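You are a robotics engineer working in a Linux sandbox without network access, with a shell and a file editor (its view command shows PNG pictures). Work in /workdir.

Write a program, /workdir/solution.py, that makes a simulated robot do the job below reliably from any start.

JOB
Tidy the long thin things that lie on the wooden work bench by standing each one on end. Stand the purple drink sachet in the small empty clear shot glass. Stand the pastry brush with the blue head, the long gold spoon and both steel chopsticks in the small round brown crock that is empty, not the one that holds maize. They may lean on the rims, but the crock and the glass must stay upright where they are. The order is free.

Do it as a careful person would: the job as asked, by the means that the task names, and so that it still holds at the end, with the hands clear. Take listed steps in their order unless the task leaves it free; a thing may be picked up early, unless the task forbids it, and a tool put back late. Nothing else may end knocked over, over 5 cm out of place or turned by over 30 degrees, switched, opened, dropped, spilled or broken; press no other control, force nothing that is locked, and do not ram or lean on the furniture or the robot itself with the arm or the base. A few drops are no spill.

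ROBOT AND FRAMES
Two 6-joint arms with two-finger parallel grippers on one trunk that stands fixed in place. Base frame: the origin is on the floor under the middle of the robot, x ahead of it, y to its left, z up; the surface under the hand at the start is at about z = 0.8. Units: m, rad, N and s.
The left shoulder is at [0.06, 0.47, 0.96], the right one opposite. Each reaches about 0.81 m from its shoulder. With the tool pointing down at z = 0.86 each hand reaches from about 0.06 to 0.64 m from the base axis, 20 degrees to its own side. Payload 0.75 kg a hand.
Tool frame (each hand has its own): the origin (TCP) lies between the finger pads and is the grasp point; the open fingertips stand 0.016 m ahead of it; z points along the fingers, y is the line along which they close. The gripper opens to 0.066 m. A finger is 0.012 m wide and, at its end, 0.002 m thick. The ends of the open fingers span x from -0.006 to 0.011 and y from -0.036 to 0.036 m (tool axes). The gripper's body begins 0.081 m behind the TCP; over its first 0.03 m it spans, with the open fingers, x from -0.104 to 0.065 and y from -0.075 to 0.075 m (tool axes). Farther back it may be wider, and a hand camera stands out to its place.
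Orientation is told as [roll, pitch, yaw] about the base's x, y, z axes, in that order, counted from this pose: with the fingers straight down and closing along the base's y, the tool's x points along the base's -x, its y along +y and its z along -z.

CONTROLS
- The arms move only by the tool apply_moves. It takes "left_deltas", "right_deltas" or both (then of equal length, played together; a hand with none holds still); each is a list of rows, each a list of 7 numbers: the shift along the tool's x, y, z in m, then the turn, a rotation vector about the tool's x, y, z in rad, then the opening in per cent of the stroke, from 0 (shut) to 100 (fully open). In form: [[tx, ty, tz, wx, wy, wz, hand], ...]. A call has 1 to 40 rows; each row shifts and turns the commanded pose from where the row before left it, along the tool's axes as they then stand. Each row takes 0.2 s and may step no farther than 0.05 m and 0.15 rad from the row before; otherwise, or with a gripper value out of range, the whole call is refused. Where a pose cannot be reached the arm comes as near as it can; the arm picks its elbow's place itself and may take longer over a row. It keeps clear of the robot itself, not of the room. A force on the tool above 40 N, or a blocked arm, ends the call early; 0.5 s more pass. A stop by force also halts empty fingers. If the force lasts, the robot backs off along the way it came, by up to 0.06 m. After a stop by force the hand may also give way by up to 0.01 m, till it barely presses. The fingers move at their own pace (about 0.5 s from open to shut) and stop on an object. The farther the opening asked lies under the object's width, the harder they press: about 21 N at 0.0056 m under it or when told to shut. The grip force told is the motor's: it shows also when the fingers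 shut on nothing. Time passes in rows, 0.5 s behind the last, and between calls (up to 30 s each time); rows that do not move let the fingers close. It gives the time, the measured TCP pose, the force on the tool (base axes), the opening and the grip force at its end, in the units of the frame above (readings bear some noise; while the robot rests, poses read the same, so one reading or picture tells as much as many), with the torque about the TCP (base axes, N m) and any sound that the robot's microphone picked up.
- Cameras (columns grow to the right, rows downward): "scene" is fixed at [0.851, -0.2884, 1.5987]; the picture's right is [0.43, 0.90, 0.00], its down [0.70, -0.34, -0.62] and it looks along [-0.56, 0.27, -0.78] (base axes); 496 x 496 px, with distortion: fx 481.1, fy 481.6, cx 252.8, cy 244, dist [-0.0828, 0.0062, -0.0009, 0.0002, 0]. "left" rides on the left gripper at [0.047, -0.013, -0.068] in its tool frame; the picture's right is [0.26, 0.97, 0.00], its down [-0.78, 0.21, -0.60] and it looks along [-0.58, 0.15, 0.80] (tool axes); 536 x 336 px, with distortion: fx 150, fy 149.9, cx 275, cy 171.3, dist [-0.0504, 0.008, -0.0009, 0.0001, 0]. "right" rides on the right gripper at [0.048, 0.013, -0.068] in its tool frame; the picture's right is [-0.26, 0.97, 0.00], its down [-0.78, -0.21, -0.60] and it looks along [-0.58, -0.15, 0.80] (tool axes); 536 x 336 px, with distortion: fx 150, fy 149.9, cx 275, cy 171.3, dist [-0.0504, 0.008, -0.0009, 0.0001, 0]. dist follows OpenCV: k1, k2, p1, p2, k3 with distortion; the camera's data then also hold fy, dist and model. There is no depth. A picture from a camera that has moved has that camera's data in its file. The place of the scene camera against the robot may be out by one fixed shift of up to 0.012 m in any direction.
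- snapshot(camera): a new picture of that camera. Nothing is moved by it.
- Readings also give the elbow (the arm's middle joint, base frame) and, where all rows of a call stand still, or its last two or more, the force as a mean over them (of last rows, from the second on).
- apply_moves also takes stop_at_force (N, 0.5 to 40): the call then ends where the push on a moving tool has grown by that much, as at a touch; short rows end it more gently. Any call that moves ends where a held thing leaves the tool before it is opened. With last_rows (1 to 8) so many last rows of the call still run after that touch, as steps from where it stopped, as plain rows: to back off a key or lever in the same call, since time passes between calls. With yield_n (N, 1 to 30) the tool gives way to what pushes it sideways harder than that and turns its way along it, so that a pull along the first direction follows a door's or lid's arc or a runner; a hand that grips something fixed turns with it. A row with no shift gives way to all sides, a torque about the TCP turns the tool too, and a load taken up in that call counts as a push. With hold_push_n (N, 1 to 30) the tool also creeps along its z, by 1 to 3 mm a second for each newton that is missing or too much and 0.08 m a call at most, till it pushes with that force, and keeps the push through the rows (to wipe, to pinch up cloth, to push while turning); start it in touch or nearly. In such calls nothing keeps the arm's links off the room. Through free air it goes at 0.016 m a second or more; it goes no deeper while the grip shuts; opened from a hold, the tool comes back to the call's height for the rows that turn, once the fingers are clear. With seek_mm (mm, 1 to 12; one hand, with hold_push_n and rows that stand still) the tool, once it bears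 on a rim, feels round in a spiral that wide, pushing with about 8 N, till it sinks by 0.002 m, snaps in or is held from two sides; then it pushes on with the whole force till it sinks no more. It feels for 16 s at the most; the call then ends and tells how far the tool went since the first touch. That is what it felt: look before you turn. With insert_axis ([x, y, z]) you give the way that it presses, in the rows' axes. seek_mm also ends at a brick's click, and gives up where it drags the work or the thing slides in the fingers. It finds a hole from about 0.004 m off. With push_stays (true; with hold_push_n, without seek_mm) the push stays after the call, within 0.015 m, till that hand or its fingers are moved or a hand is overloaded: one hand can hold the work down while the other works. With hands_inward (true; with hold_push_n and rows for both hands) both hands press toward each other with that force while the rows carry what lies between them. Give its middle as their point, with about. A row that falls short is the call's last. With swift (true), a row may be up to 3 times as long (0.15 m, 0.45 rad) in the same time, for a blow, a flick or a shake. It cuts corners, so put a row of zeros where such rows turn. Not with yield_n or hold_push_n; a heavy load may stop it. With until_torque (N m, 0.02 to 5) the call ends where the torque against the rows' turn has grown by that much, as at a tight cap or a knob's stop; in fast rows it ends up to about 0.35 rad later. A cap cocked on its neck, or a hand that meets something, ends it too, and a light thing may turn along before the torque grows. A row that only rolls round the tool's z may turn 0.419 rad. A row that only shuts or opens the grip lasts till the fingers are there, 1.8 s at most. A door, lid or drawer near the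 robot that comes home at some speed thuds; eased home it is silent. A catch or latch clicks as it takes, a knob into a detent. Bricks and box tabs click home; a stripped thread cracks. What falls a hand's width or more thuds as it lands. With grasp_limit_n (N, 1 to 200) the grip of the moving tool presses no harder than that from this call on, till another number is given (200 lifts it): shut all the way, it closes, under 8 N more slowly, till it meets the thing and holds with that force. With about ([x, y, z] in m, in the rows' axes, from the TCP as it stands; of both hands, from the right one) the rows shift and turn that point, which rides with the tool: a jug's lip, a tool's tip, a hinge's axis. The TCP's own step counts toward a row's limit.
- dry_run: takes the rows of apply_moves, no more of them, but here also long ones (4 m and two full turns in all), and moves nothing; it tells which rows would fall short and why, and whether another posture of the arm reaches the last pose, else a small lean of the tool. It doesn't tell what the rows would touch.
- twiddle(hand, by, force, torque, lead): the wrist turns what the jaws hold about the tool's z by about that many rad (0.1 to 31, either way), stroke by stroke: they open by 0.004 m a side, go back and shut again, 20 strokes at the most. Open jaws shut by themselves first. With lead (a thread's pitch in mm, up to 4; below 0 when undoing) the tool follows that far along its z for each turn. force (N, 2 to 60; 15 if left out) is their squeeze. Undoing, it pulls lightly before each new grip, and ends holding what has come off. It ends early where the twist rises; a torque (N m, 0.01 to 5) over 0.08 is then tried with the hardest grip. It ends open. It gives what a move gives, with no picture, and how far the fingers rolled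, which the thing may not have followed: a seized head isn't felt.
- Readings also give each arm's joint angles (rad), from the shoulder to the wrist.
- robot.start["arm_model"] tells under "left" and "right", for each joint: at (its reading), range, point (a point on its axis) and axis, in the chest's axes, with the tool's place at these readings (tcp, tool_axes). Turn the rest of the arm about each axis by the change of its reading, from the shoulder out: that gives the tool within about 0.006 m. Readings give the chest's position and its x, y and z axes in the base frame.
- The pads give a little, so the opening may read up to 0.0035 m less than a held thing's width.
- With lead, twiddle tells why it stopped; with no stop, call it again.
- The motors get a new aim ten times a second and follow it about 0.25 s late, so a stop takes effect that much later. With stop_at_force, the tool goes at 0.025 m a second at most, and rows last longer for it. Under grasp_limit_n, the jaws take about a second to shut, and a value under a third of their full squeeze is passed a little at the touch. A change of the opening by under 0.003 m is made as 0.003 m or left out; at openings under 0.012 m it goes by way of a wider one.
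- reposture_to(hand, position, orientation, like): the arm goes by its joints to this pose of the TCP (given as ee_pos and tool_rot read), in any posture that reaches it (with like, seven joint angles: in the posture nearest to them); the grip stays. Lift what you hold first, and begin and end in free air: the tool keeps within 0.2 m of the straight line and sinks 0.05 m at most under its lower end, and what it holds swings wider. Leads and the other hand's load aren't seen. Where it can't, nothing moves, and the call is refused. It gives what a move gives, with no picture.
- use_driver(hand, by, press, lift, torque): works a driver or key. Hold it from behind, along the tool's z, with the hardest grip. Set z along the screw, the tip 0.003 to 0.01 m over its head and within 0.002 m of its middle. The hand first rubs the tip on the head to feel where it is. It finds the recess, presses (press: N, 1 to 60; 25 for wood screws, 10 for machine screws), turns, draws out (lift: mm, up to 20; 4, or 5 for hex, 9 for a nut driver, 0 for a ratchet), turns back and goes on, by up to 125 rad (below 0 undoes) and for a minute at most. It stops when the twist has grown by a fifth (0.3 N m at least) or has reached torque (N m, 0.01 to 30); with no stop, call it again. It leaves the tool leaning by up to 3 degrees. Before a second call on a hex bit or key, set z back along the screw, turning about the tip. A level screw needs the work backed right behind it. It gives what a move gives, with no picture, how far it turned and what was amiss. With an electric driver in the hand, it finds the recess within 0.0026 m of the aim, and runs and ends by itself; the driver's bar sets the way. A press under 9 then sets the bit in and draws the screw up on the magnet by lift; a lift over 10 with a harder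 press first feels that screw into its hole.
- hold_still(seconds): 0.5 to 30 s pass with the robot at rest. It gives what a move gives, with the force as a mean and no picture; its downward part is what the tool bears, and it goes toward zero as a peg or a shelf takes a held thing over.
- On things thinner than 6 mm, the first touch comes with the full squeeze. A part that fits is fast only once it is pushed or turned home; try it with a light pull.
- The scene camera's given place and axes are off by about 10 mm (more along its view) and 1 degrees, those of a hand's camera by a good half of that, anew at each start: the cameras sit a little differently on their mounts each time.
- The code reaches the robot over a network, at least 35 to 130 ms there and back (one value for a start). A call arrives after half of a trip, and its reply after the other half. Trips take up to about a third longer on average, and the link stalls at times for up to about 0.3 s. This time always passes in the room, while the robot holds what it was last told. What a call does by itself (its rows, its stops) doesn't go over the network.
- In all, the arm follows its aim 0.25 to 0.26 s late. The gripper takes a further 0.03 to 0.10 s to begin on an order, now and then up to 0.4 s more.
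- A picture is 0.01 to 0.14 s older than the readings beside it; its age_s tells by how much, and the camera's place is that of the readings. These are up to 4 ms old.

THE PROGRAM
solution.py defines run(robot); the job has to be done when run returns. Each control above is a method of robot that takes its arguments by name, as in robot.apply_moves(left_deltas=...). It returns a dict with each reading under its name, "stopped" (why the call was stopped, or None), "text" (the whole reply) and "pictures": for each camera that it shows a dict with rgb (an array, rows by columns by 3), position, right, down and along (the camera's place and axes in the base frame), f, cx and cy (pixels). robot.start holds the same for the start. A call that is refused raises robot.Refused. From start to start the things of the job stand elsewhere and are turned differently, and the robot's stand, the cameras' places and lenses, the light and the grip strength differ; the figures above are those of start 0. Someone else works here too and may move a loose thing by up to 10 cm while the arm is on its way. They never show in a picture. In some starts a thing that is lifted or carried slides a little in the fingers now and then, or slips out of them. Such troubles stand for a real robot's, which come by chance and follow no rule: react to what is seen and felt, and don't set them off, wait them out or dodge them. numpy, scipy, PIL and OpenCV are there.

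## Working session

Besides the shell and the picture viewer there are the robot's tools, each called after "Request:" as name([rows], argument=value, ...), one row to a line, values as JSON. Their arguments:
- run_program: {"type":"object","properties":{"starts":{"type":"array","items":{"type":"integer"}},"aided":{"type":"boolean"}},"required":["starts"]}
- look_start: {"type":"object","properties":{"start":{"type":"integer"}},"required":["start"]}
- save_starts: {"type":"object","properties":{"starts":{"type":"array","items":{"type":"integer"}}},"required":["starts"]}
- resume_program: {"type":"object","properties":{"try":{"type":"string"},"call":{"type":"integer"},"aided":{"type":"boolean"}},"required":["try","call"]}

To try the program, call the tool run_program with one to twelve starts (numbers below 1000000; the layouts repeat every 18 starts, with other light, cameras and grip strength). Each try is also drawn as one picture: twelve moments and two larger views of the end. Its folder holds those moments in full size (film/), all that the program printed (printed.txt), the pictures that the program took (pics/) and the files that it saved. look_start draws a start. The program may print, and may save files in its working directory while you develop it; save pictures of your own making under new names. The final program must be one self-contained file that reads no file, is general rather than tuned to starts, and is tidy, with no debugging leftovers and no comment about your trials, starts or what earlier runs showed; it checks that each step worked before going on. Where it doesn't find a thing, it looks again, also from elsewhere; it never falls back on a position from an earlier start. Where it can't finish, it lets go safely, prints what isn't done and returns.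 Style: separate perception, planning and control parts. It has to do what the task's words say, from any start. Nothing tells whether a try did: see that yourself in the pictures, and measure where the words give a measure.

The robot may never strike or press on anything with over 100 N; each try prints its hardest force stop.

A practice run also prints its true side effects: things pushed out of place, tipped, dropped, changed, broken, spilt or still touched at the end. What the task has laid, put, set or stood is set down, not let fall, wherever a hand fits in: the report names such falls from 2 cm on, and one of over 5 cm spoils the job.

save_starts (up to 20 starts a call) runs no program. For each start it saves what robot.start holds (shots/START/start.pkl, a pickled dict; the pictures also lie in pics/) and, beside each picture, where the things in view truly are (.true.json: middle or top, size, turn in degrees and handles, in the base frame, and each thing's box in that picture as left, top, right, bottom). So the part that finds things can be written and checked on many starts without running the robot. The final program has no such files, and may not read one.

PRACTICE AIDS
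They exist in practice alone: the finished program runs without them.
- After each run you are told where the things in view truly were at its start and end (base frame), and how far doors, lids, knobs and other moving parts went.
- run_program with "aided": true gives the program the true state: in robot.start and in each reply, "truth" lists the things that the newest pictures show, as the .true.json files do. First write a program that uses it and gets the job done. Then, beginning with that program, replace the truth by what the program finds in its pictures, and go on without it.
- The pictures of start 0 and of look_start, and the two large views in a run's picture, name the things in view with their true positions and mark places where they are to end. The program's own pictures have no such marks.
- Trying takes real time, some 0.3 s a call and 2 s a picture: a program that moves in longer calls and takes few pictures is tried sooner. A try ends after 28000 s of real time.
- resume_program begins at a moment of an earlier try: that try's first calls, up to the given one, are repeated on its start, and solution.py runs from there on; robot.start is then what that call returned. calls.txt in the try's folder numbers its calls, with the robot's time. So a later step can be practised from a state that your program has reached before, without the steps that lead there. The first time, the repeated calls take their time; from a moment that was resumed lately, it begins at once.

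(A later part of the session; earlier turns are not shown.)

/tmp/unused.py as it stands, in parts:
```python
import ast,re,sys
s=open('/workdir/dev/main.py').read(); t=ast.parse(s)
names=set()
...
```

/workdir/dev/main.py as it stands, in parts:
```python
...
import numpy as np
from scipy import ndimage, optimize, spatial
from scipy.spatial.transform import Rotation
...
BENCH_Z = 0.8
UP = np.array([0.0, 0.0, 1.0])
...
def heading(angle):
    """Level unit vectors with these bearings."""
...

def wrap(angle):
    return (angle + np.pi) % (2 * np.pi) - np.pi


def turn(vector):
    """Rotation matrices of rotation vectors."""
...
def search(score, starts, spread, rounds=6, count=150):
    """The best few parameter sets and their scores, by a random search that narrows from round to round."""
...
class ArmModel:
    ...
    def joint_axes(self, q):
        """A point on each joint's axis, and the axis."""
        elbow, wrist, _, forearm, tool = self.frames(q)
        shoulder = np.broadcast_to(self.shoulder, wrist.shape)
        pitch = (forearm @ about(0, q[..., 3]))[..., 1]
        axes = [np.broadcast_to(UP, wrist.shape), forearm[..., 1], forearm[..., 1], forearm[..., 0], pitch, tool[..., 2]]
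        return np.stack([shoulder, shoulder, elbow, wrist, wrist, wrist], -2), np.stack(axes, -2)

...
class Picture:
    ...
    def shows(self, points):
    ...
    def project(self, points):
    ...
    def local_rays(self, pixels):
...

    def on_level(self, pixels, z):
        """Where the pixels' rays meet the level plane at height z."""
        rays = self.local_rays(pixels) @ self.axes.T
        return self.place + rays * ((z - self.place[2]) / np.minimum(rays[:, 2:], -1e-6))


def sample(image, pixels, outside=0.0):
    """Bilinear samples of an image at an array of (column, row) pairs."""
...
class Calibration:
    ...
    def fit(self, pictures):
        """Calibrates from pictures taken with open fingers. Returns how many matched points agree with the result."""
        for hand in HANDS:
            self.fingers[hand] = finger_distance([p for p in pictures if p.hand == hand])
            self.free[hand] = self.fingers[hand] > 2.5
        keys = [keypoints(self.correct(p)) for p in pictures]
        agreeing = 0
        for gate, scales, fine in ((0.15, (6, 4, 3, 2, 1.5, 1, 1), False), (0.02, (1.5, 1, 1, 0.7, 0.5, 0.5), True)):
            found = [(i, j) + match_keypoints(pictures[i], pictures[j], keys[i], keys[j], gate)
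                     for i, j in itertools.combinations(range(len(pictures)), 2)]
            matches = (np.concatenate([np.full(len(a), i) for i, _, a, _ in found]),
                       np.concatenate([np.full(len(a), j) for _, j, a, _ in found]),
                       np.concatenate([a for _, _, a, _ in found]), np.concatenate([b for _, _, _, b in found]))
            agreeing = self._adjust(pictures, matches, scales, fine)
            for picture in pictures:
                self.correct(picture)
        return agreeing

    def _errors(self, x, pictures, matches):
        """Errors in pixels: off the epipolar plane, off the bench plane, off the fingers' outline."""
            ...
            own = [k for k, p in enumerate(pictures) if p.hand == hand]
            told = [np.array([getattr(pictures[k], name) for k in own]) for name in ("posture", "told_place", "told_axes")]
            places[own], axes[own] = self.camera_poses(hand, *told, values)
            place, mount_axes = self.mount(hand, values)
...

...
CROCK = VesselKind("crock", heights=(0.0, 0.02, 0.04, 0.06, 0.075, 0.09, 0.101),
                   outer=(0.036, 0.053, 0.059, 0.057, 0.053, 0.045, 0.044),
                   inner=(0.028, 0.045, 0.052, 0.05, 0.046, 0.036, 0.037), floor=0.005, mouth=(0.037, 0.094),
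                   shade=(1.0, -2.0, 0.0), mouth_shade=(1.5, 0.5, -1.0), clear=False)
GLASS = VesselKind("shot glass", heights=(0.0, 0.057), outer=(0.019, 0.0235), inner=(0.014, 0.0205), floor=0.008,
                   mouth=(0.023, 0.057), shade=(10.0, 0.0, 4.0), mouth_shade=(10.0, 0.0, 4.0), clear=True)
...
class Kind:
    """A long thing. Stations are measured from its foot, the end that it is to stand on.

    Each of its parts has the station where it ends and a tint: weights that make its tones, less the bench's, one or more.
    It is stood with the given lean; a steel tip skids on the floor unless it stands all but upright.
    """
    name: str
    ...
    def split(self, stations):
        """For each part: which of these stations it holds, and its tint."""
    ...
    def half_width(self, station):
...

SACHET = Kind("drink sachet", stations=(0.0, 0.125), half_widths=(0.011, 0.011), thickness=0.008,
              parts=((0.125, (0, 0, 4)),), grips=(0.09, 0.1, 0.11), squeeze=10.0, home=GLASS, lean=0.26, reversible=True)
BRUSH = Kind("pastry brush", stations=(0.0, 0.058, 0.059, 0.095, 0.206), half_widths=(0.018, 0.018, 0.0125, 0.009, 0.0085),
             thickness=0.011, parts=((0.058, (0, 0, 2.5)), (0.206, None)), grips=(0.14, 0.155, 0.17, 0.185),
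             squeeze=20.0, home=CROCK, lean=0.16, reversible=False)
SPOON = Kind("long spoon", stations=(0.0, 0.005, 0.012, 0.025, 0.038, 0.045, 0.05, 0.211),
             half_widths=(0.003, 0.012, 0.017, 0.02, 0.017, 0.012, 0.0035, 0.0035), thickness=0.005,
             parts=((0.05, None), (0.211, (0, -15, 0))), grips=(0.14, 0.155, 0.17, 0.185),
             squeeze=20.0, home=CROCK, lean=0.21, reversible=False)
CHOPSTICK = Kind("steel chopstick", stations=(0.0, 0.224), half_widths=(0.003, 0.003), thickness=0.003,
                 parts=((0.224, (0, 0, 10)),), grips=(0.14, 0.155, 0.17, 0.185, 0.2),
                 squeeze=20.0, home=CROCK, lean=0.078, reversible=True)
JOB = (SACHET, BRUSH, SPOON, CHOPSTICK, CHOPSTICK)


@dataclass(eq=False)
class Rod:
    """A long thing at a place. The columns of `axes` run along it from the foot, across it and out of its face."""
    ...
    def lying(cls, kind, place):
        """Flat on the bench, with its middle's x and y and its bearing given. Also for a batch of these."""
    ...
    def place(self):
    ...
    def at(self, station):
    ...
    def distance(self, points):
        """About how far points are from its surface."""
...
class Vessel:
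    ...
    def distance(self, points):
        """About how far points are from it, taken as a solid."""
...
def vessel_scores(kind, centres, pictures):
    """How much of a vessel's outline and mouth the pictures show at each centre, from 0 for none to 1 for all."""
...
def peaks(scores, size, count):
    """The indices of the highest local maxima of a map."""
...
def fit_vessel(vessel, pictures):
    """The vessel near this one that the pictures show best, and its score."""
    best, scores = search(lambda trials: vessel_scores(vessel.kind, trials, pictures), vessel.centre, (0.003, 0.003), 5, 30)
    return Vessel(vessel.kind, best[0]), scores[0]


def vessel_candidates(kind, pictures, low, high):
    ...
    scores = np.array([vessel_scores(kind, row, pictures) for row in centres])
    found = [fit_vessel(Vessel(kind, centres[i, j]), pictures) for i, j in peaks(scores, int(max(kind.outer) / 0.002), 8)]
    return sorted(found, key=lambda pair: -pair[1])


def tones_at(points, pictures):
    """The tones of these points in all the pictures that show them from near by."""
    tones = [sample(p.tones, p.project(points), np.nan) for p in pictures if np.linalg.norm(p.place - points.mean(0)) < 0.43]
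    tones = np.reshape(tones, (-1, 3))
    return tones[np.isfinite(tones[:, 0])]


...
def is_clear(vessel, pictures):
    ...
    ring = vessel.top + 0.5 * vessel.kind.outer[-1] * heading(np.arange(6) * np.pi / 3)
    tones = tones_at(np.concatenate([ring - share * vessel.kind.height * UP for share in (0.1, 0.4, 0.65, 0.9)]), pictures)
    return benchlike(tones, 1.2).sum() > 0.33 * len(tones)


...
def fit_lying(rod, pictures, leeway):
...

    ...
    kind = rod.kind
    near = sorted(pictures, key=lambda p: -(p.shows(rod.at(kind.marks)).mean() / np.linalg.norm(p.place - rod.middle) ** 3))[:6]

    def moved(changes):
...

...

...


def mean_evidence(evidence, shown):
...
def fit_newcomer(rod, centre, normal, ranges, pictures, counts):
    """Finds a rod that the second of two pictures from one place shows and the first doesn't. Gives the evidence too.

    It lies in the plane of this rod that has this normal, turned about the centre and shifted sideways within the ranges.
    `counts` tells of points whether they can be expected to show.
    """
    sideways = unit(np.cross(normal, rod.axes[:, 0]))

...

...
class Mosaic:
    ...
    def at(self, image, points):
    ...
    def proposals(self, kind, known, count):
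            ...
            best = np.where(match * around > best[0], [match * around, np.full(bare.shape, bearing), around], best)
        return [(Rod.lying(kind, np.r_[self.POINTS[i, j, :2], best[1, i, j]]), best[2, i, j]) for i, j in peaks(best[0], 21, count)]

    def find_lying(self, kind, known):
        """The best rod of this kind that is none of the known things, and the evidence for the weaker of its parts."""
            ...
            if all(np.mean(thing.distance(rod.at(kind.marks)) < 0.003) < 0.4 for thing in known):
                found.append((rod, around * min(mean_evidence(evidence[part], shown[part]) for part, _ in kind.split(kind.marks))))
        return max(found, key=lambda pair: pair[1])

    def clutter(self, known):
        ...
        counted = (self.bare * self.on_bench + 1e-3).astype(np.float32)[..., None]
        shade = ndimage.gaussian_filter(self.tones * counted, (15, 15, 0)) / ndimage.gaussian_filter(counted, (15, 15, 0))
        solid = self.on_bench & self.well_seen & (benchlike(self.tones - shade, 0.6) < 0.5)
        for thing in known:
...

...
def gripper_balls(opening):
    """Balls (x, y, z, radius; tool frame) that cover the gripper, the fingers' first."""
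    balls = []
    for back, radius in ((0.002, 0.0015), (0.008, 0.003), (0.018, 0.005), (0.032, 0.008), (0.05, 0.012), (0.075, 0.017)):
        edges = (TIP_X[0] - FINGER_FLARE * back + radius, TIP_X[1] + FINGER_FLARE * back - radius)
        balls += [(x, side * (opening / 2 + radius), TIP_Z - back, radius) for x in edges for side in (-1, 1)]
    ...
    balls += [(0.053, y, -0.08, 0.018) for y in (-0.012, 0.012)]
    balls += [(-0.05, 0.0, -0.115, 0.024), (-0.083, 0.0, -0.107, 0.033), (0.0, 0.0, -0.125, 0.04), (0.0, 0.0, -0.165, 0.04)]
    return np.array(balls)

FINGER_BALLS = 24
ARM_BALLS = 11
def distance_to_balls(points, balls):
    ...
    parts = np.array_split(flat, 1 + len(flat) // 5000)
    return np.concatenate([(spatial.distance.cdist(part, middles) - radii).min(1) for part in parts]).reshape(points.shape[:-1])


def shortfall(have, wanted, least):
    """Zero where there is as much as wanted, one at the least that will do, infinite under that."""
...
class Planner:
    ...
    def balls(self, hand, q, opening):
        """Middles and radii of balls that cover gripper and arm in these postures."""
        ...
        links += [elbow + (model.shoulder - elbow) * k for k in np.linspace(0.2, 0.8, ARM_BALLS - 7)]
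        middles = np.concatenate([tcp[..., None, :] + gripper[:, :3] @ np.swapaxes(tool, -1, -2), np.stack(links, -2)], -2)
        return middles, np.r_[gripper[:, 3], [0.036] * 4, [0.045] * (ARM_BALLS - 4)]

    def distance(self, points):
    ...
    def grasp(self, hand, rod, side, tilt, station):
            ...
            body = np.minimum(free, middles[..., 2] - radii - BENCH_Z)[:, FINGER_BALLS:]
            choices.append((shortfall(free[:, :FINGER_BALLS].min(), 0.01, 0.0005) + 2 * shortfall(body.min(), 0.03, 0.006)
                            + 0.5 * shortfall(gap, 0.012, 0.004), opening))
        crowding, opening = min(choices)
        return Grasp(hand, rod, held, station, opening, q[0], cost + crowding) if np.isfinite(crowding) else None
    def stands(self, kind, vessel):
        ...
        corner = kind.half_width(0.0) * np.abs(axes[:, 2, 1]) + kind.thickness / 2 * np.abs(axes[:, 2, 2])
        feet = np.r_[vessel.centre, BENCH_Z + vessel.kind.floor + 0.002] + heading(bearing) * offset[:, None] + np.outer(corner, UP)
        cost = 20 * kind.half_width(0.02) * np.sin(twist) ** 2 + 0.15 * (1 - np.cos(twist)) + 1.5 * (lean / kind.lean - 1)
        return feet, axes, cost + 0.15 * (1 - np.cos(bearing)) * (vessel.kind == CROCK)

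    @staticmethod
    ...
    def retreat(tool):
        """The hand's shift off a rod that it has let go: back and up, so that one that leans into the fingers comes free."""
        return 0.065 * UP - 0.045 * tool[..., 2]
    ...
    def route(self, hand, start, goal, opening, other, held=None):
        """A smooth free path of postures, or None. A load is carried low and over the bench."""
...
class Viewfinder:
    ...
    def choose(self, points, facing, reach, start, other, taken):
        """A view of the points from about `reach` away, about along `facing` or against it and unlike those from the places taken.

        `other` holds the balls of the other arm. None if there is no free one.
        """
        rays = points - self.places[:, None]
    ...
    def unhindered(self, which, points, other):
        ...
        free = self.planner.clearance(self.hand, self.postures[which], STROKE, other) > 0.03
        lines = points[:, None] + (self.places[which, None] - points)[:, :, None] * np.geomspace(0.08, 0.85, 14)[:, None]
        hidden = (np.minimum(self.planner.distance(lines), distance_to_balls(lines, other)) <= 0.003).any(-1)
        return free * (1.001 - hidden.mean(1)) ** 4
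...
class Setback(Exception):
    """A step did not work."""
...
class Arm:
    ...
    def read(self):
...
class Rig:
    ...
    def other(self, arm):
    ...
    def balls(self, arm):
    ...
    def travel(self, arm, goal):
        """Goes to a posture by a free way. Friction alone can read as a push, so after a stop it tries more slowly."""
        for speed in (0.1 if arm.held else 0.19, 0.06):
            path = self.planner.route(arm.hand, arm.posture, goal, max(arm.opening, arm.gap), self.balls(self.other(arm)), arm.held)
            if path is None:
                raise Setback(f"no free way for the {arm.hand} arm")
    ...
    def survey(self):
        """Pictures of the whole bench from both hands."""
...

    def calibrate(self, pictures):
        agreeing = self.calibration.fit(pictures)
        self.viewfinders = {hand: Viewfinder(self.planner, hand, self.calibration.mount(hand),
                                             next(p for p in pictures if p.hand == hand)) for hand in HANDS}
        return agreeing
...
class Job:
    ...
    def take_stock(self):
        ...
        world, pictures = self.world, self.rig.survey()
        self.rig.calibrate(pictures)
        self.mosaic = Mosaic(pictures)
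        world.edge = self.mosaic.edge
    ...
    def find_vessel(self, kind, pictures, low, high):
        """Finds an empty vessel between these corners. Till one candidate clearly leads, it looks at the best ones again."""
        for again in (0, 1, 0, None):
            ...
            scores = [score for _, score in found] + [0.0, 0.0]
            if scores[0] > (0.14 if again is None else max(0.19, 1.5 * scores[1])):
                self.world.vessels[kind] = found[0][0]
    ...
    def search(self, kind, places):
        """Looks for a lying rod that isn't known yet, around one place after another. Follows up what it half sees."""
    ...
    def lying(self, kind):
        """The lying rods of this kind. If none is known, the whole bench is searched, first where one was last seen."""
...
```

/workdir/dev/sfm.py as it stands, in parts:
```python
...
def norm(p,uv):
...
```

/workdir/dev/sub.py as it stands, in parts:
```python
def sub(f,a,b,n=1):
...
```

```bash
cd /workdir; cp -r src /tmp/src_run012; cat > /tmp/e.py <<'E'
import sys; sys.path.insert(0,'/workdir/dev')
from sub import sub
sub('src/p0_head.py','from scipy import ndimage, optimize, spatial','from scipy import ndimage, spatial')
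sub('src/p1_kin.py','''def wrap(angle):
    return (angle + np.pi) % (2 * np.pi) - np.pi


''','')
sub('src/p2_cam.py','''
    def on_level(self, pixels, z):
        """Where the pixels' rays meet the level plane at height z."""
        rays = self.local_rays(pixels) @ self.axes.T
        return self.place + rays * ((z - self.place[2]) / np.minimum(rays[:, 2:], -1e-6))
''','')
sub('src/p1_kin.py','''        axes = [np.broadcast_to(UP, wrist.shape), forearm[..., 1], forearm[..., 1], forearm[..., 0], pitch, tool[..., 2]]
''','''        waist = np.broadcast_to(UP, wrist.shape)
        axes = [waist, forearm[..., 1], forearm[..., 1], forearm[..., 0], pitch, tool[..., 2]]
''')
sub('src/p2_cam.py','''            told = [np.array([getattr(pictures[k], name) for k in own]) for name in ("posture", "told_place", "told_axes")]
''','''            told = map(np.array, zip(*[(p.posture, p.told_place, p.told_axes) for p in pictures if p.hand == hand]))
''')
sub('src/p3_world.py','''    Each of its parts has the station where it ends and a tint: weights that make its tones, less the bench's, one or more.
    It is stood with the given lean; a steel tip skids on the floor unless it stands all but upright.
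''','''    Each part has the station where it ends and a tint: weights under which its tones exceed the bench's by one or more.
    It is stood with the given lean; a steel tip skids on the floor unless it stands all but upright.
''')
s=open('/workdir/src/p3_world.py').read()
a=s.index('SACHET = Kind'); b=s.index('JOB = (')
s=s[:a]+'''SACHET = Kind("drink sachet", stations=(0.0, 0.125), half_widths=(0.011, 0.011), thickness=0.008,
              parts=((0.125, (0, 0, 4)),), grips=(0.09, 0.1, 0.11),
              squeeze=10.0, home=GLASS, lean=0.26, reversible=True)
BRUSH = Kind("pastry brush", stations=(0.0, 0.058, 0.059, 0.095, 0.206),
             half_widths=(0.018, 0.018, 0.0125, 0.009, 0.0085), thickness=0.011,
             parts=((0.058, (0, 0, 2.5)), (0.206, None)), grips=(0.14, 0.155, 0.17, 0.185),
             squeeze=20.0, home=CROCK, lean=0.16, reversible=False)
SPOON = Kind("long spoon", stations=(0.0, 0.005, 0.012, 0.025, 0.038, 0.045, 0.05, 0.211),
             half_widths=(0.003, 0.012, 0.017, 0.02, 0.017, 0.012, 0.0035, 0.0035), thickness=0.005,
             parts=((0.05, None), (0.211, (0, -15, 0))), grips=(0.14, 0.155, 0.17, 0.185),
             squeeze=20.0, home=CROCK, lean=0.21, reversible=False)
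CHOPSTICK = Kind("steel chopstick", stations=(0.0, 0.224), half_widths=(0.003, 0.003), thickness=0.003,
                 parts=((0.224, (0, 0, 10)),), grips=(0.14, 0.155, 0.17, 0.185, 0.2),
                 squeeze=20.0, home=CROCK, lean=0.078, reversible=True)
'''+s[b:]
open('/workdir/src/p3_world.py','w').write(s)
f='src/p4_see.py'
sub(f,'''    best, scores = search(lambda trials: vessel_scores(vessel.kind, trials, pictures), vessel.centre, (0.003, 0.003), 5, 30)
''','''    best, scores = search(lambda trials: vessel_scores(vessel.kind, trials, pictures), vessel.centre, 0.003, 5, 30)
''')
sub(f,'''    found = [fit_vessel(Vessel(kind, centres[i, j]), pictures) for i, j in peaks(scores, int(max(kind.outer) / 0.002), 8)]
''','''    cells = peaks(scores, int(max(kind.outer) / 0.002), 8)
    found = [fit_vessel(Vessel(kind, centres[i, j]), pictures) for i, j in cells]
''')
sub(f,'''    tones = [sample(p.tones, p.project(points), np.nan) for p in pictures if np.linalg.norm(p.place - points.mean(0)) < 0.43]
    tones = np.reshape(tones, (-1, 3))
''','''    near = [p for p in pictures if np.linalg.norm(p.place - points.mean(0)) < 0.43]
    tones = np.reshape([sample(p.tones, p.project(points), np.nan) for p in near], (-1, 3))
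''')
sub(f,'''    tones = tones_at(np.concatenate([ring - share * vessel.kind.height * UP for share in (0.1, 0.4, 0.65, 0.9)]), pictures)
    return benchlike''','''    inside = np.concatenate([ring - share * vessel.kind.height * UP for share in (0.1, 0.4, 0.65, 0.9)])
    tones = tones_at(inside, pictures)
    return benchlike''')
sub(f,'''    near = sorted(pictures, key=lambda p: -(p.shows(rod.at(kind.marks)).mean() / np.linalg.norm(p.place - rod.middle) ** 3))[:6]
''','''    line = rod.at(kind.marks)
    near = sorted(pictures, key=lambda p: -p.shows(line).mean() / np.linalg.norm(p.place - rod.middle) ** 3)[:6]
''')
sub(f,'''    """Finds a rod that the second of two pictures from one place shows and the first doesn't. Gives the evidence too.

    It lies in the plane of this rod that has this normal, turned about the centre and shifted sideways within the ranges.
    `counts` tells of points whether they can be expected to show.
''','''    """Finds a rod that the second of two pictures from one place shows and the first doesn't. Gives the evidence too.

    It is this rod, turned about the normal through the centre and shifted sideways, both within the ranges.
    `counts` tells of points whether they can be expected to show.
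''')
sub(f,'''        return [(Rod.lying(kind, np.r_[self.POINTS[i, j, :2], best[1, i, j]]), best[2, i, j]) for i, j in peaks(best[0], 21, count)]
''','''        return [(Rod.lying(kind, np.r_[self.POINTS[i, j, :2], best[1, i, j]]), best[2, i, j])
                for i, j in peaks(best[0], 21, count)]
''')
sub(f,'''                found.append((rod, around * min(mean_evidence(evidence[part], shown[part]) for part, _ in kind.split(kind.marks))))
''','''                weakest = min(mean_evidence(evidence[part], shown[part]) for part, _ in kind.split(kind.marks))
                found.append((rod, around * weakest))
''')
sub(f,'''        shade = ndimage.gaussian_filter(self.tones * counted, (15, 15, 0)) / ndimage.gaussian_filter(counted, (15, 15, 0))
''','''        blur = (15, 15, 0)
        shade = ndimage.gaussian_filter(self.tones * counted, blur) / ndimage.gaussian_filter(counted, blur)
''')
f='src/p5_plan.py'
sub(f,'''    balls = []
    for back, radius in ((0.002, 0.0015), (0.008, 0.003), (0.018, 0.005), (0.032, 0.008), (0.05, 0.012), (0.075, 0.017)):
''','''    balls = []
    for back, radius in zip((0.002, 0.008, 0.018, 0.032, 0.05, 0.075), (0.0015, 0.003, 0.005, 0.008, 0.012, 0.017)):
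''')
sub(f,'''    balls += [(-0.05, 0.0, -0.115, 0.024), (-0.083, 0.0, -0.107, 0.033), (0.0, 0.0, -0.125, 0.04), (0.0, 0.0, -0.165, 0.04)]
''','''    balls += [(-0.05, 0.0, -0.115, 0.024), (-0.083, 0.0, -0.107, 0.033)]
    balls += [(0.0, 0.0, -0.125, 0.04), (0.0, 0.0, -0.165, 0.04)]
''')
sub(f,'''    return np.concatenate([(spatial.distance.cdist(part, middles) - radii).min(1) for part in parts]).reshape(points.shape[:-1])
''','''    distances = [(spatial.distance.cdist(part, middles) - radii).min(1) for part in parts]
    return np.concatenate(distances).reshape(points.shape[:-1])
''')
sub(f,'''        middles = np.concatenate([tcp[..., None, :] + gripper[:, :3] @ np.swapaxes(tool, -1, -2), np.stack(links, -2)], -2)
        return middles, np.r_[gripper[:, 3], [0.036] * 4, [0.045] * (ARM_BALLS - 4)]
''','''        middles = [tcp[..., None, :] + gripper[:, :3] @ np.swapaxes(tool, -1, -2), np.stack(links, -2)]
        return np.concatenate(middles, -2), np.r_[gripper[:, 3], [0.036] * 4, [0.045] * (ARM_BALLS - 4)]
''')
sub(f,'''            choices.append((shortfall(free[:, :FINGER_BALLS].min(), 0.01, 0.0005) + 2 * shortfall(body.min(), 0.03, 0.006)
                            + 0.5 * shortfall(gap, 0.012, 0.004), opening))
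''','''            crowding = shortfall(free[:, :FINGER_BALLS].min(), 0.01, 0.0005) + 2 * shortfall(body.min(), 0.03, 0.006)
            choices.append((crowding + 0.5 * shortfall(gap, 0.012, 0.004), opening))
''')
sub(f,'''        feet = np.r_[vessel.centre, BENCH_Z + vessel.kind.floor + 0.002] + heading(bearing) * offset[:, None] + np.outer(corner, UP)
        cost = 20 * kind.half_width(0.02) * np.sin(twist) ** 2 + 0.15 * (1 - np.cos(twist)) + 1.5 * (lean / kind.lean - 1)
        return feet, axes, cost + 0.15 * (1 - np.cos(bearing)) * (vessel.kind == CROCK)
''','''        floor = np.r_[vessel.centre, BENCH_Z + vessel.kind.floor + 0.002]
        feet = floor + heading(bearing) * offset[:, None] + np.outer(corner, UP)
        cost = 20 * kind.half_width(0.02) * np.sin(twist) ** 2 + 0.15 * (1 - np.cos(twist))
        return feet, axes, cost + 1.5 * (lean / kind.lean - 1) + 0.15 * (1 - np.cos(bearing)) * (vessel.kind == CROCK)
''')
sub(f,'''"""The hand's shift off a rod that it has let go: back and up, so that one that leans into the fingers comes free."""''','''"""The hand's shift off a rod that it has let go: back and up, to free one that leans into the fingers."""''')
sub(f,'''        """A view of the points from about `reach` away, about along `facing` or against it and unlike those from the places taken.

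        `other` holds the balls of the other arm. None if there is no free one.
''','''        """A view of the points from about `reach` away, or None if there is no free one.

        It looks about along `facing` or against it, and differs from the views from the places taken.
        `other` holds the balls of the other arm.
''')
sub(f,'''        lines = points[:, None] + (self.places[which, None] - points)[:, :, None] * np.geomspace(0.08, 0.85, 14)[:, None]
''','''        shares = np.geomspace(0.08, 0.85, 14)[:, None]
        lines = points[:, None] + (self.places[which, None] - points)[:, :, None] * shares
''')
sub('src/p6_ctl.py','''        for speed in (0.1 if arm.held else 0.19, 0.06):
            path = self.planner.route(arm.hand, arm.posture, goal, max(arm.opening, arm.gap), self.balls(self.other(arm)), arm.held)
''','''        other = self.balls(self.other(arm))
        for speed in (0.1 if arm.held else 0.19, 0.06):
            path = self.planner.route(arm.hand, arm.posture, goal, max(arm.opening, arm.gap), other, arm.held)
''')
sub('src/p6_ctl.py','''    def calibrate(self, pictures):
        agreeing = self.calibration.fit(pictures)
''','''    def calibrate(self, pictures):
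        """Calibrates from a survey's pictures. Tells whether enough matched points bear the result out."""
        agreeing = self.calibration.fit(pictures)
''')
sub('src/p6_ctl.py','        return agreeing\n','        return agreeing >= 300\n')
f='src/p7_job.py'
sub(f,'''        self.rig.calibrate(pictures)
        self.mosaic''','''        if not self.rig.calibrate(pictures):
            pictures += self.rig.survey()
            if not self.rig.calibrate(pictures):
                raise Setback("the hands' pictures don't agree with each other")
        self.mosaic''')
sub(f,'''"""Finds an empty vessel between these corners. Till one candidate clearly leads, it looks at the best ones again."""''','''"""Finds an empty vessel between these corners. Till one clearly leads, it looks at the best ones again."""''')
sub(f,'(0.14 if again is None else max(0.19, 1.5 * scores[1]))','(0.12 if again is None else max(0.17, 1.5 * scores[1]))')
E
python /tmp/e.py; sh dev/build.sh; awk 'length($0) > 120 {print FILENAME": "FNR": "$0}' dev/main.py; python /tmp/unused.py; python -c "import sys; sys.path.insert(0,'dev'); import main"; cp solution.py dev/stub.py; cp dev/main.py solution.py
```

```text
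(no output)
```

Request:
run_program(starts=[293,294,295,296,297,298,299,300,301,302])

```text
start 293: the program ran to its end; ended at 474 s after 210 calls; force stops 0; side effects: none; picture: runs/013_start293/film.png
truly, at the start (base frame, m): drink sachet middle [0.516, -0.102, 0.804], turned -105.0 degrees; shot top [0.628, 0.072, 0.808], turned -92.0 degrees; pastry brush middle [0.49, -0.256, 0.806], turned -17.0 degrees; long spoon middle [0.413, 0.423, 0.802], turned 116.0 degrees; steel chopstick middle [0.5, -0.18, 0.802], turned -180.0 degrees; steel chopstick middle [0.444, 0.271, 0.802], turned -12.0 degrees; small crock middle [0.495, 0.146, 0.851], turned -103.0 degrees; small glass middle [0.628, 0.071, 0.828], turned -92.0 degrees; soybean measuring cup middle [0.685, 0.32, 0.85], turned -90.0 degrees; rice wine bowl middle [0.68, 0.192, 0.823], turned 90.0 degrees
truly, at the end (base frame, m): drink sachet middle [0.613, 0.064, 0.868], turned -152.0 degrees; shot top [0.627, 0.071, 0.808], turned -92.0 degrees; pastry brush middle [0.484, 0.115, 0.907], turned 72.0 degrees; crock top [0.495, 0.146, 0.805], turned -103.0 degrees; long spoon middle [0.501, 0.183, 0.907], turned -102.0 degrees; steel chopstick middle [0.462, 0.135, 0.917], turned -147.0 degrees; steel chopstick middle [0.457, 0.152, 0.916], turned -3.0 degrees
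truly, parts that move: hand vacuum power button slides from 0 (shut) to 2 (open) mm: -0 at the start, -0 to -0 on the way, -0 at the end
Setback with the long spoon: it no longer lies where it was seen.
Not confirmed: a drink sachet was let go in the shot glass, but wasn't seen there afterwards.

start 294: the program ran to its end; ended at 413 s after 185 calls; force stops 0; side effects: none; picture: runs/013_start294/film.png
truly, at the start (base frame, m): drink sachet middle [0.495, -0.23, 0.804], turned -170.0 degrees; shot top [0.572, -0.056, 0.808], turned -12.0 degrees; pastry brush middle [0.409, -0.451, 0.806], turned 10.0 degrees; long spoon middle [0.317, 0.304, 0.802], turned -88.0 degrees; steel chopstick middle [0.45, -0.28, 0.802], turned -180.0 degrees; steel chopstick middle [0.478, 0.13, 0.802], turned -129.0 degrees; small crock middle [0.412, -0.071, 0.851], turned -42.0 degrees; small glass middle [0.573, -0.056, 0.828], turned -12.0 degrees; rice wine bowl middle [0.63, 0.092, 0.823], turned 90.0 degrees; soybean measuring cup middle [0.635, 0.22, 0.85], turned -90.0 degrees; steel cup middle [0.655, -0.04, 0.839], turned 90.0 degrees; stone mortar middle [0.665, -0.27, 0.843], turned 90.0 degrees; garlic clove middle [0.604, -0.425, 0.81], turned 90.0 degrees; side dish plate middle [0.62, -0.425, 0.81], turned 90.0 degrees; garlic clove middle [0.628, -0.425, 0.81], turned 90.0 degrees; tea cup middle [0.675, -0.13, 0.833], turned 90.0 degrees
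truly, at the end (base frame, m): drink sachet middle [0.576, -0.037, 0.867], turned 82.0 degrees; shot top [0.573, -0.053, 0.808], turned -9.0 degrees; pastry brush middle [0.445, -0.063, 0.906], turned -155.0 degrees; crock top [0.412, -0.071, 0.805], turned -42.0 degrees; long spoon middle [0.379, -0.062, 0.905], turned -18.0 degrees; steel chopstick middle [0.397, -0.038, 0.916], turned 103.0 degrees; steel chopstick middle [0.43, -0.042, 0.898], turned 71.0 degrees; hand vacuum power button middle [0.456, 0.75, 0.897], slid to -0.0 (shut 0.0, open 0.002); garlic clove middle [0.604, -0.425, 0.81], turned 90.0 degrees; side dish plate middle [0.62, -0.425, 0.81], turned 90.0 degrees; hand vacuum middle [0.536, 0.75, 0.821], turned -180.0 degrees; garlic clove middle [0.628, -0.425, 0.81], turned 90.0 degrees
truly, parts that move: hand vacuum power button slides from 0 (shut) to 2 (open) mm: -0 at the start, -0 to -0 on the way, -0 at the end
Setback with the drink sachet: it no longer lies where it was seen.
Done: each thing was seen to stand in its vessel.

start 295: the program ran to its end; ended at 379 s after 177 calls; force stops 0; side effects: none; picture: runs/013_start295/film.png
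truly, at the start (base frame, m): drink sachet middle [0.404, -0.044, 0.804], turned 94.0 degrees; shot top [0.548, -0.145, 0.808], turned 99.0 degrees; pastry brush middle [0.373, -0.267, 0.806], turned 2.0 degrees; long spoon middle [0.395, 0.412, 0.802], turned -124.0 degrees; steel chopstick middle [0.422, -0.181, 0.802], turned -4.0 degrees; steel chopstick middle [0.392, 0.244, 0.802], turned -14.0 degrees; small glass middle [0.548, -0.144, 0.828], turned 99.0 degrees; small crock middle [0.53, 0.05, 0.851], turned 90.0 degrees; stone mortar middle [0.665, -0.17, 0.843], turned 90.0 degrees; garlic clove middle [0.604, -0.325, 0.81], turned 90.0 degrees; tea cup middle [0.675, -0.03, 0.833], turned 90.0 degrees; rice wine bowl middle [0.63, 0.192, 0.823], turned 90.0 degrees; side dish plate middle [0.62, -0.325, 0.81], turned 90.0 degrees; garlic clove middle [0.628, -0.325, 0.81], turned 90.0 degrees; steel cup middle [0.655, 0.06, 0.839], turned 90.0 degrees; soybean measuring cup middle [0.635, 0.32, 0.85], turned -90.0 degrees
truly, at the end (base frame, m): drink sachet middle [0.564, -0.146, 0.868], turned 175.0 degrees; shot top [0.548, -0.145, 0.808], turned 99.0 degrees; pastry brush middle [0.562, 0.058, 0.907], turned -160.0 degrees; crock top [0.53, 0.05, 0.805], turned 90.0 degrees; long spoon middle [0.494, 0.055, 0.908], turned -10.0 degrees; steel chopstick middle [0.514, 0.019, 0.917], turned 86.0 degrees; steel chopstick middle [0.527, 0.09, 0.915], turned -80.0 degrees
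truly, parts that move: hand vacuum power button slides from 0 (shut) to 2 (open) mm: -0 at the start, -0 to -0 on the way, -0 at the end
Done: each thing was seen to stand in its vessel.

start 296: the program ran to its end; ended at 399 s after 178 calls; force stops 0; side effects: none; picture: runs/013_start296/film.png
truly, at the start (base frame, m): drink sachet middle [0.518, -0.139, 0.804], turned 172.0 degrees; shot top [0.583, 0.01, 0.808], turned -8.0 degrees; pastry brush middle [0.483, -0.284, 0.806], turned 160.0 degrees; long spoon middle [0.502, 0.462, 0.802], turned 144.0 degrees; steel chopstick middle [0.488, -0.165, 0.802], turned 0.0 degrees; steel chopstick middle [0.51, 0.3, 0.802], turned -180.0 degrees; small crock middle [0.443, 0.029, 0.851], turned -128.0 degrees; small glass middle [0.584, 0.01, 0.828], turned -8.0 degrees; stone mortar middle [0.715, -0.17, 0.843], turned 90.0 degrees; tea cup middle [0.725, -0.03, 0.833], turned 90.0 degrees; steel cup middle [0.705, 0.06, 0.839], turned 90.0 degrees
truly, at the end (base frame, m): drink sachet middle [0.588, 0.027, 0.867], turned 76.0 degrees; shot top [0.583, 0.011, 0.808], turned -8.0 degrees; pastry brush middle [0.442, -0.004, 0.907], turned 89.0 degrees; crock top [0.443, 0.029, 0.805], turned -128.0 degrees; long spoon middle [0.452, 0.063, 0.907], turned -107.0 degrees; steel chopstick middle [0.407, 0.027, 0.917], turned 14.0 degrees; steel chopstick middle [0.478, 0.033, 0.898], turned 6.0 degrees
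Done: each thing was seen to stand in its vessel.

start 297: the program ran to its end; ended at 406 s after 183 calls; force stops 0; side effects: none; picture: runs/013_start297/film.png
truly, at the start (base frame, m): drink sachet middle [0.496, -0.239, 0.804], turned 33.0 degrees; shot top [0.63, -0.138, 0.808], turned 99.0 degrees; pastry brush middle [0.504, -0.436, 0.806], turned -148.0 degrees; long spoon middle [0.464, 0.344, 0.802], turned -174.0 degrees; steel chopstick middle [0.503, -0.323, 0.802], turned -13.0 degrees; steel chopstick middle [0.445, 0.14, 0.802], turned 20.0 degrees; small crock middle [0.489, -0.022, 0.851], turned 41.0 degrees; small glass middle [0.63, -0.137, 0.828], turned 99.0 degrees; stone mortar middle [0.715, -0.27, 0.843], turned 90.0 degrees; garlic clove middle [0.654, -0.425, 0.81], turned 90.0 degrees; side dish plate middle [0.67, -0.425, 0.81], turned 90.0 degrees; garlic clove middle [0.678, -0.425, 0.81], turned 90.0 degrees; tea cup middle [0.725, -0.13, 0.833], turned 90.0 degrees; wooden pestle middle [0.765, -0.385, 0.895], turned 90.0 degrees; steel cup middle [0.705, -0.04, 0.839], turned 90.0 degrees
truly, at the end (base frame, m): drink sachet middle [0.647, -0.14, 0.868], turned 177.0 degrees; shot top [0.632, -0.139, 0.808], turned 100.0 degrees; pastry brush middle [0.486, -0.056, 0.906], turned 87.0 degrees; crock top [0.489, -0.022, 0.805], turned 41.0 degrees; long spoon middle [0.488, 0.014, 0.903], turned -90.0 degrees; steel chopstick middle [0.523, -0.005, 0.904], turned 173.0 degrees; steel chopstick middle [0.498, -0.056, 0.903], turned 74.0 degrees; hand vacuum power button middle [0.506, 0.75, 0.897], slid to -0.0 (shut 0.0, open 0.002)
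truly, parts that move: hand vacuum power button slides from 0 (shut) to 2 (open) mm: -0 at the start, -0 to -0 on the way, -0 at the end
Done: each thing was seen to stand in its vessel.

start 298: the program ran to its end; ended at 415 s after 189 calls; force stops 0; side effects: none; picture: runs/013_start298/film.png
truly, at the start (base frame, m): drink sachet middle [0.411, -0.129, 0.804], turned -159.0 degrees; shot top [0.416, -0.019, 0.808], turned -160.0 degrees; pastry brush middle [0.375, -0.305, 0.806], turned -134.0 degrees; long spoon middle [0.471, 0.451, 0.802], turned -17.0 degrees; steel chopstick middle [0.517, -0.188, 0.802], turned 99.0 degrees; steel chopstick middle [0.459, 0.316, 0.802], turned -15.0 degrees; small glass middle [0.415, -0.019, 0.828], turned -160.0 degrees; small crock middle [0.463, 0.147, 0.851], turned -26.0 degrees; stone mortar middle [0.665, -0.17, 0.843], turned 90.0 degrees; garlic clove middle [0.604, -0.325, 0.81], turned 90.0 degrees; tea cup middle [0.675, -0.03, 0.833], turned 90.0 degrees; side dish plate middle [0.62, -0.325, 0.81], turned 90.0 degrees; garlic clove middle [0.628, -0.325, 0.81], turned 90.0 degrees; steel cup middle [0.655, 0.06, 0.839], turned 90.0 degrees; wooden pestle middle [0.715, -0.285, 0.895], turned 90.0 degrees; rice wine bowl middle [0.63, 0.192, 0.823], turned 90.0 degrees
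truly, at the end (base frame, m): drink sachet middle [0.416, 0.0, 0.867], turned 86.0 degrees; shot top [0.415, -0.017, 0.808], turned -160.0 degrees; pastry brush middle [0.434, 0.13, 0.907], turned 33.0 degrees; crock top [0.463, 0.147, 0.805], turned -26.0 degrees; long spoon middle [0.459, 0.182, 0.907], turned -84.0 degrees; steel chopstick middle [0.462, 0.111, 0.917], turned -88.0 degrees; steel chopstick middle [0.495, 0.166, 0.907], turned -127.0 degrees
truly, parts that move: hand vacuum power button slides from 0 (shut) to 2 (open) mm: -0 at the start, -0 to -0 on the way, -0 at the end
Done: each thing was seen to stand in its vessel.

start 299: the program ran to its end; ended at 461 s after 205 calls; force stops 0; side effects: none; picture: runs/013_start299/film.png
truly, at the start (base frame, m): drink sachet middle [0.506, -0.207, 0.804], turned -173.0 degrees; shot top [0.569, -0.027, 0.808], turned -162.0 degrees; pastry brush middle [0.353, -0.413, 0.806], turned -57.0 degrees; long spoon middle [0.393, 0.387, 0.802], turned -178.0 degrees; steel chopstick middle [0.45, -0.28, 0.802], turned -180.0 degrees; steel chopstick middle [0.526, 0.312, 0.802], turned 89.0 degrees; small crock middle [0.449, 0.062, 0.851], turned 173.0 degrees; small glass middle [0.568, -0.027, 0.828], turned -162.0 degrees; rice wine bowl middle [0.63, 0.092, 0.823], turned 90.0 degrees; soybean measuring cup middle [0.635, 0.22, 0.85], turned -90.0 degrees; steel cup middle [0.655, -0.04, 0.839], turned 90.0 degrees
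truly, at the end (base frame, m): drink sachet middle [0.574, -0.011, 0.867], turned 78.0 degrees; shot top [0.569, -0.027, 0.808], turned -162.0 degrees; pastry brush middle [0.479, 0.075, 0.907], turned -155.0 degrees; crock top [0.449, 0.062, 0.805], turned 173.0 degrees; long spoon middle [0.412, 0.064, 0.909], turned -9.0 degrees; steel chopstick middle [0.467, 0.029, 0.917], turned -70.0 degrees; steel chopstick middle [0.434, 0.095, 0.916], turned 128.0 degrees; garlic clove middle [0.604, -0.425, 0.81], turned 90.0 degrees; side dish plate middle [0.62, -0.425, 0.81], turned 90.0 degrees; garlic clove middle [0.628, -0.425, 0.81], turned 90.0 degrees; hand vacuum middle [0.536, 0.75, 0.821], turned -180.0 degrees
truly, parts that move: hand vacuum power button slides from 0 (shut) to 2 (open) mm: -0 at the start, -0 to -0 on the way, -0 at the end
Setback with the drink sachet: it no longer lies where it was seen.
Done: each thing was seen to stand in its vessel.

start 300: the program ran to its end; ended at 404 s after 188 calls; force stops 0; side effects: none; picture: runs/013_start300/film.png
truly, at the start (base frame, m): drink sachet middle [0.362, -0.177, 0.804], turned -141.0 degrees; shot top [0.542, -0.181, 0.808], turned 99.0 degrees; pastry brush middle [0.474, -0.362, 0.806], turned -129.0 degrees; long spoon middle [0.438, 0.361, 0.802], turned -35.0 degrees; steel chopstick middle [0.45, -0.23, 0.802], turned -180.0 degrees; steel chopstick middle [0.46, 0.25, 0.802], turned -180.0 degrees; small crock middle [0.422, 0.025, 0.851], turned 55.0 degrees; small glass middle [0.542, -0.18, 0.828], turned 99.0 degrees; rice wine bowl middle [0.63, 0.142, 0.823], turned 90.0 degrees; stone mortar middle [0.665, -0.22, 0.843], turned 90.0 degrees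; steel cup middle [0.655, 0.01, 0.839], turned 90.0 degrees; garlic clove middle [0.604, -0.375, 0.81], turned 90.0 degrees; soybean measuring cup middle [0.635, 0.27, 0.85], turned -90.0 degrees; side dish plate middle [0.62, -0.375, 0.81], turned 90.0 degrees; tea cup middle [0.675, -0.08, 0.833], turned 90.0 degrees; garlic clove middle [0.628, -0.375, 0.81], turned 90.0 degrees
truly, at the end (base frame, m): drink sachet middle [0.557, -0.188, 0.867], turned 157.0 degrees; shot top [0.542, -0.181, 0.808], turned 99.0 degrees; pastry brush middle [0.422, -0.008, 0.907], turned 88.0 degrees; crock top [0.422, 0.025, 0.805], turned 55.0 degrees; long spoon middle [0.431, 0.059, 0.908], turned -103.0 degrees; steel chopstick middle [0.388, 0.006, 0.909], turned -139.0 degrees; steel chopstick middle [0.46, 0.03, 0.917], turned 2.0 degrees; garlic clove middle [0.604, -0.375, 0.81], turned 90.0 degrees
truly, parts that move: hand vacuum power button slides from 0 (shut) to 2 (open) mm: -0 at the start, -0 to -0 on the way, -0 at the end
Done: each thing was seen to stand in its vessel.

start 301: the program ran to its end; ended at 399 s after 179 calls; force stops 0; side effects: none; picture: runs/013_start301/film.png
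truly, at the start (base frame, m): drink sachet middle [0.48, -0.13, 0.804], turned -180.0 degrees; shot top [0.453, -0.066, 0.808], turned -152.0 degrees; pastry brush middle [0.449, -0.368, 0.806], turned -43.0 degrees; long spoon middle [0.391, 0.444, 0.802], turned 7.0 degrees; steel chopstick middle [0.438, -0.182, 0.802], turned -7.0 degrees; steel chopstick middle [0.396, 0.23, 0.802], turned -136.0 degrees; small glass middle [0.452, -0.066, 0.828], turned -152.0 degrees; small crock middle [0.53, 0.05, 0.851], turned 90.0 degrees; rice wine bowl middle [0.63, 0.192, 0.823], turned 90.0 degrees; stone mortar middle [0.665, -0.17, 0.843], turned 90.0 degrees; steel cup middle [0.655, 0.06, 0.839], turned 90.0 degrees; garlic clove middle [0.604, -0.325, 0.81], turned 90.0 degrees; tea cup middle [0.675, -0.03, 0.833], turned 90.0 degrees; side dish plate middle [0.62, -0.325, 0.81], turned 90.0 degrees; soybean measuring cup middle [0.635, 0.32, 0.85], turned -90.0 degrees; garlic clove middle [0.628, -0.325, 0.81], turned 90.0 degrees
truly, at the end (base frame, m): drink sachet middle [0.456, -0.049, 0.867], turned 79.0 degrees; shot top [0.453, -0.066, 0.808], turned -152.0 degrees; pastry brush middle [0.528, 0.017, 0.908], turned 89.0 degrees; long spoon middle [0.525, 0.084, 0.901], turned -78.0 degrees; steel chopstick middle [0.499, 0.033, 0.917], turned 33.0 degrees; steel chopstick middle [0.494, 0.056, 0.916], turned 3.0 degrees
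truly, parts that move: hand vacuum power button slides from 0 (shut) to 2 (open) mm: -0 at the start, -0 to -0 on the way, -0 at the end
Done: each thing was seen to stand in its vessel.

start 302: the program ran to its end; ended at 986 s after 471 calls; force stops 0; side effects: none; picture: runs/013_start302/film.png
truly, at the start (base frame, m): drink sachet middle [0.466, -0.197, 0.804], turned -55.0 degrees; shot top [0.578, -0.108, 0.808], turned -170.0 degrees; pastry brush middle [0.401, -0.421, 0.806], turned 39.0 degrees; long spoon middle [0.5, 0.359, 0.802], turned -9.0 degrees; steel chopstick middle [0.45, -0.28, 0.802], turned -180.0 degrees; steel chopstick middle [0.46, 0.117, 0.802], turned -44.0 degrees; small crock middle [0.453, -0.044, 0.851], turned -13.0 degrees; rice wine bowl middle [0.63, 0.092, 0.823], turned 90.0 degrees; small glass middle [0.577, -0.108, 0.828], turned -170.0 degrees; soybean measuring cup middle [0.635, 0.22, 0.85], turned -90.0 degrees; steel cup middle [0.655, -0.04, 0.839], turned 90.0 degrees; tea cup middle [0.675, -0.13, 0.833], turned 90.0 degrees; stone mortar middle [0.665, -0.27, 0.843], turned 90.0 degrees
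truly, at the end (base frame, m): drink sachet middle [0.587, -0.094, 0.867], turned -126.0 degrees; shot top [0.578, -0.108, 0.808], turned -170.0 degrees; pastry brush middle [0.486, -0.04, 0.907], turned -167.0 degrees; crock top [0.453, -0.044, 0.805], turned -13.0 degrees; long spoon middle [0.418, -0.041, 0.909], turned 2.0 degrees; steel chopstick middle [0.418, -0.034, 0.903], turned -169.0 degrees; steel chopstick middle [0.445, -0.077, 0.898], turned 79.0 degrees; garlic clove middle [0.604, -0.425, 0.81], turned 90.0 degrees; side dish plate middle [0.62, -0.425, 0.81], turned 90.0 degrees; hand vacuum middle [0.536, 0.75, 0.821], turned -180.0 degrees; garlic clove middle [0.628, -0.425, 0.81], turned 90.0 degrees
truly, parts that move: hand vacuum power button slides from 0 (shut) to 2 (open) mm: -0 at the start, -0 to -0 on the way, -0 at the end
Setback with the drink sachet: it no longer lies where it was seen.
Setback with the steel chopstick: no free way for the left arm.
Setback with the steel chopstick: a move was refused (row 1 steps farther than a row can; nothing moved).
Setback with the steel chopstick: a move was refused (row 1 steps farther than a row can; nothing moved).
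Setback with the steel chopstick: a move was refused (row 1 steps farther than a row can; nothing moved).
Setback with the steel chopstick: no free way for the left arm.
Done: each thing was seen to stand in its vessel.
```

View /workdir/runs/013_start302/film.png

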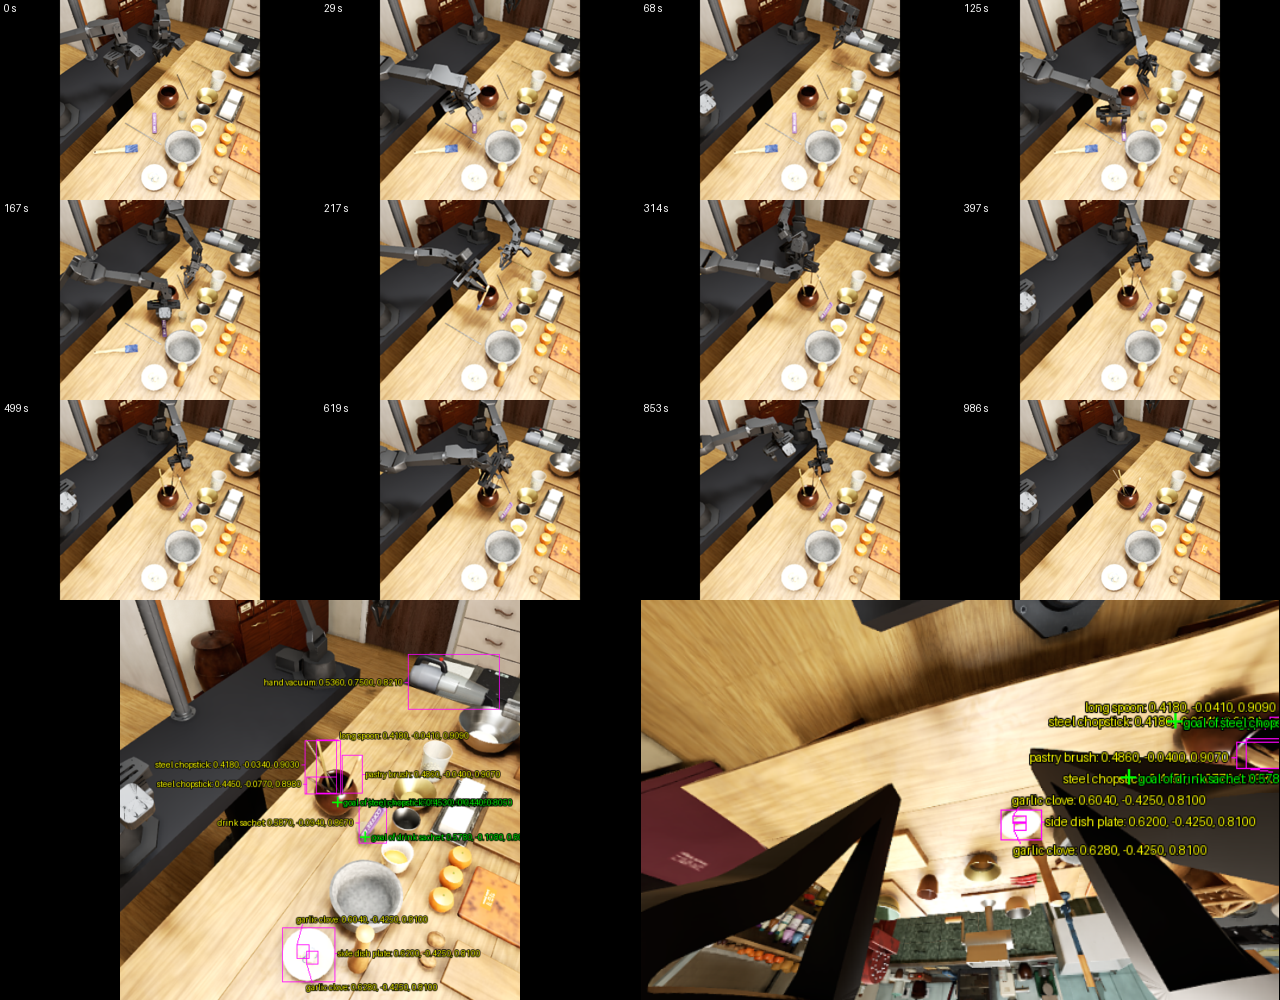

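```bash
cd /workdir; ls runs/013_start302 | head; wc -l runs/013_start302/calls.txt; sed -n '1,5p' runs/013_start302/calls.txt | cut -c1-300; grep -n -i "refus\|reposture\|stop" runs/013_start302/calls.txt | cut -c1-260 | head -40
```

```text
calls.txt
film
film.png
pics
printed.txt
solution.py
468 runs/013_start302/calls.txt
1 0.9 s reposture_to
2 4.2 s apply_moves
3 5.0 s reposture_to
4 12.0 s apply_moves
5 12.0 s snapshot
1:1 0.9 s reposture_to
3:3 5.0 s reposture_to
```

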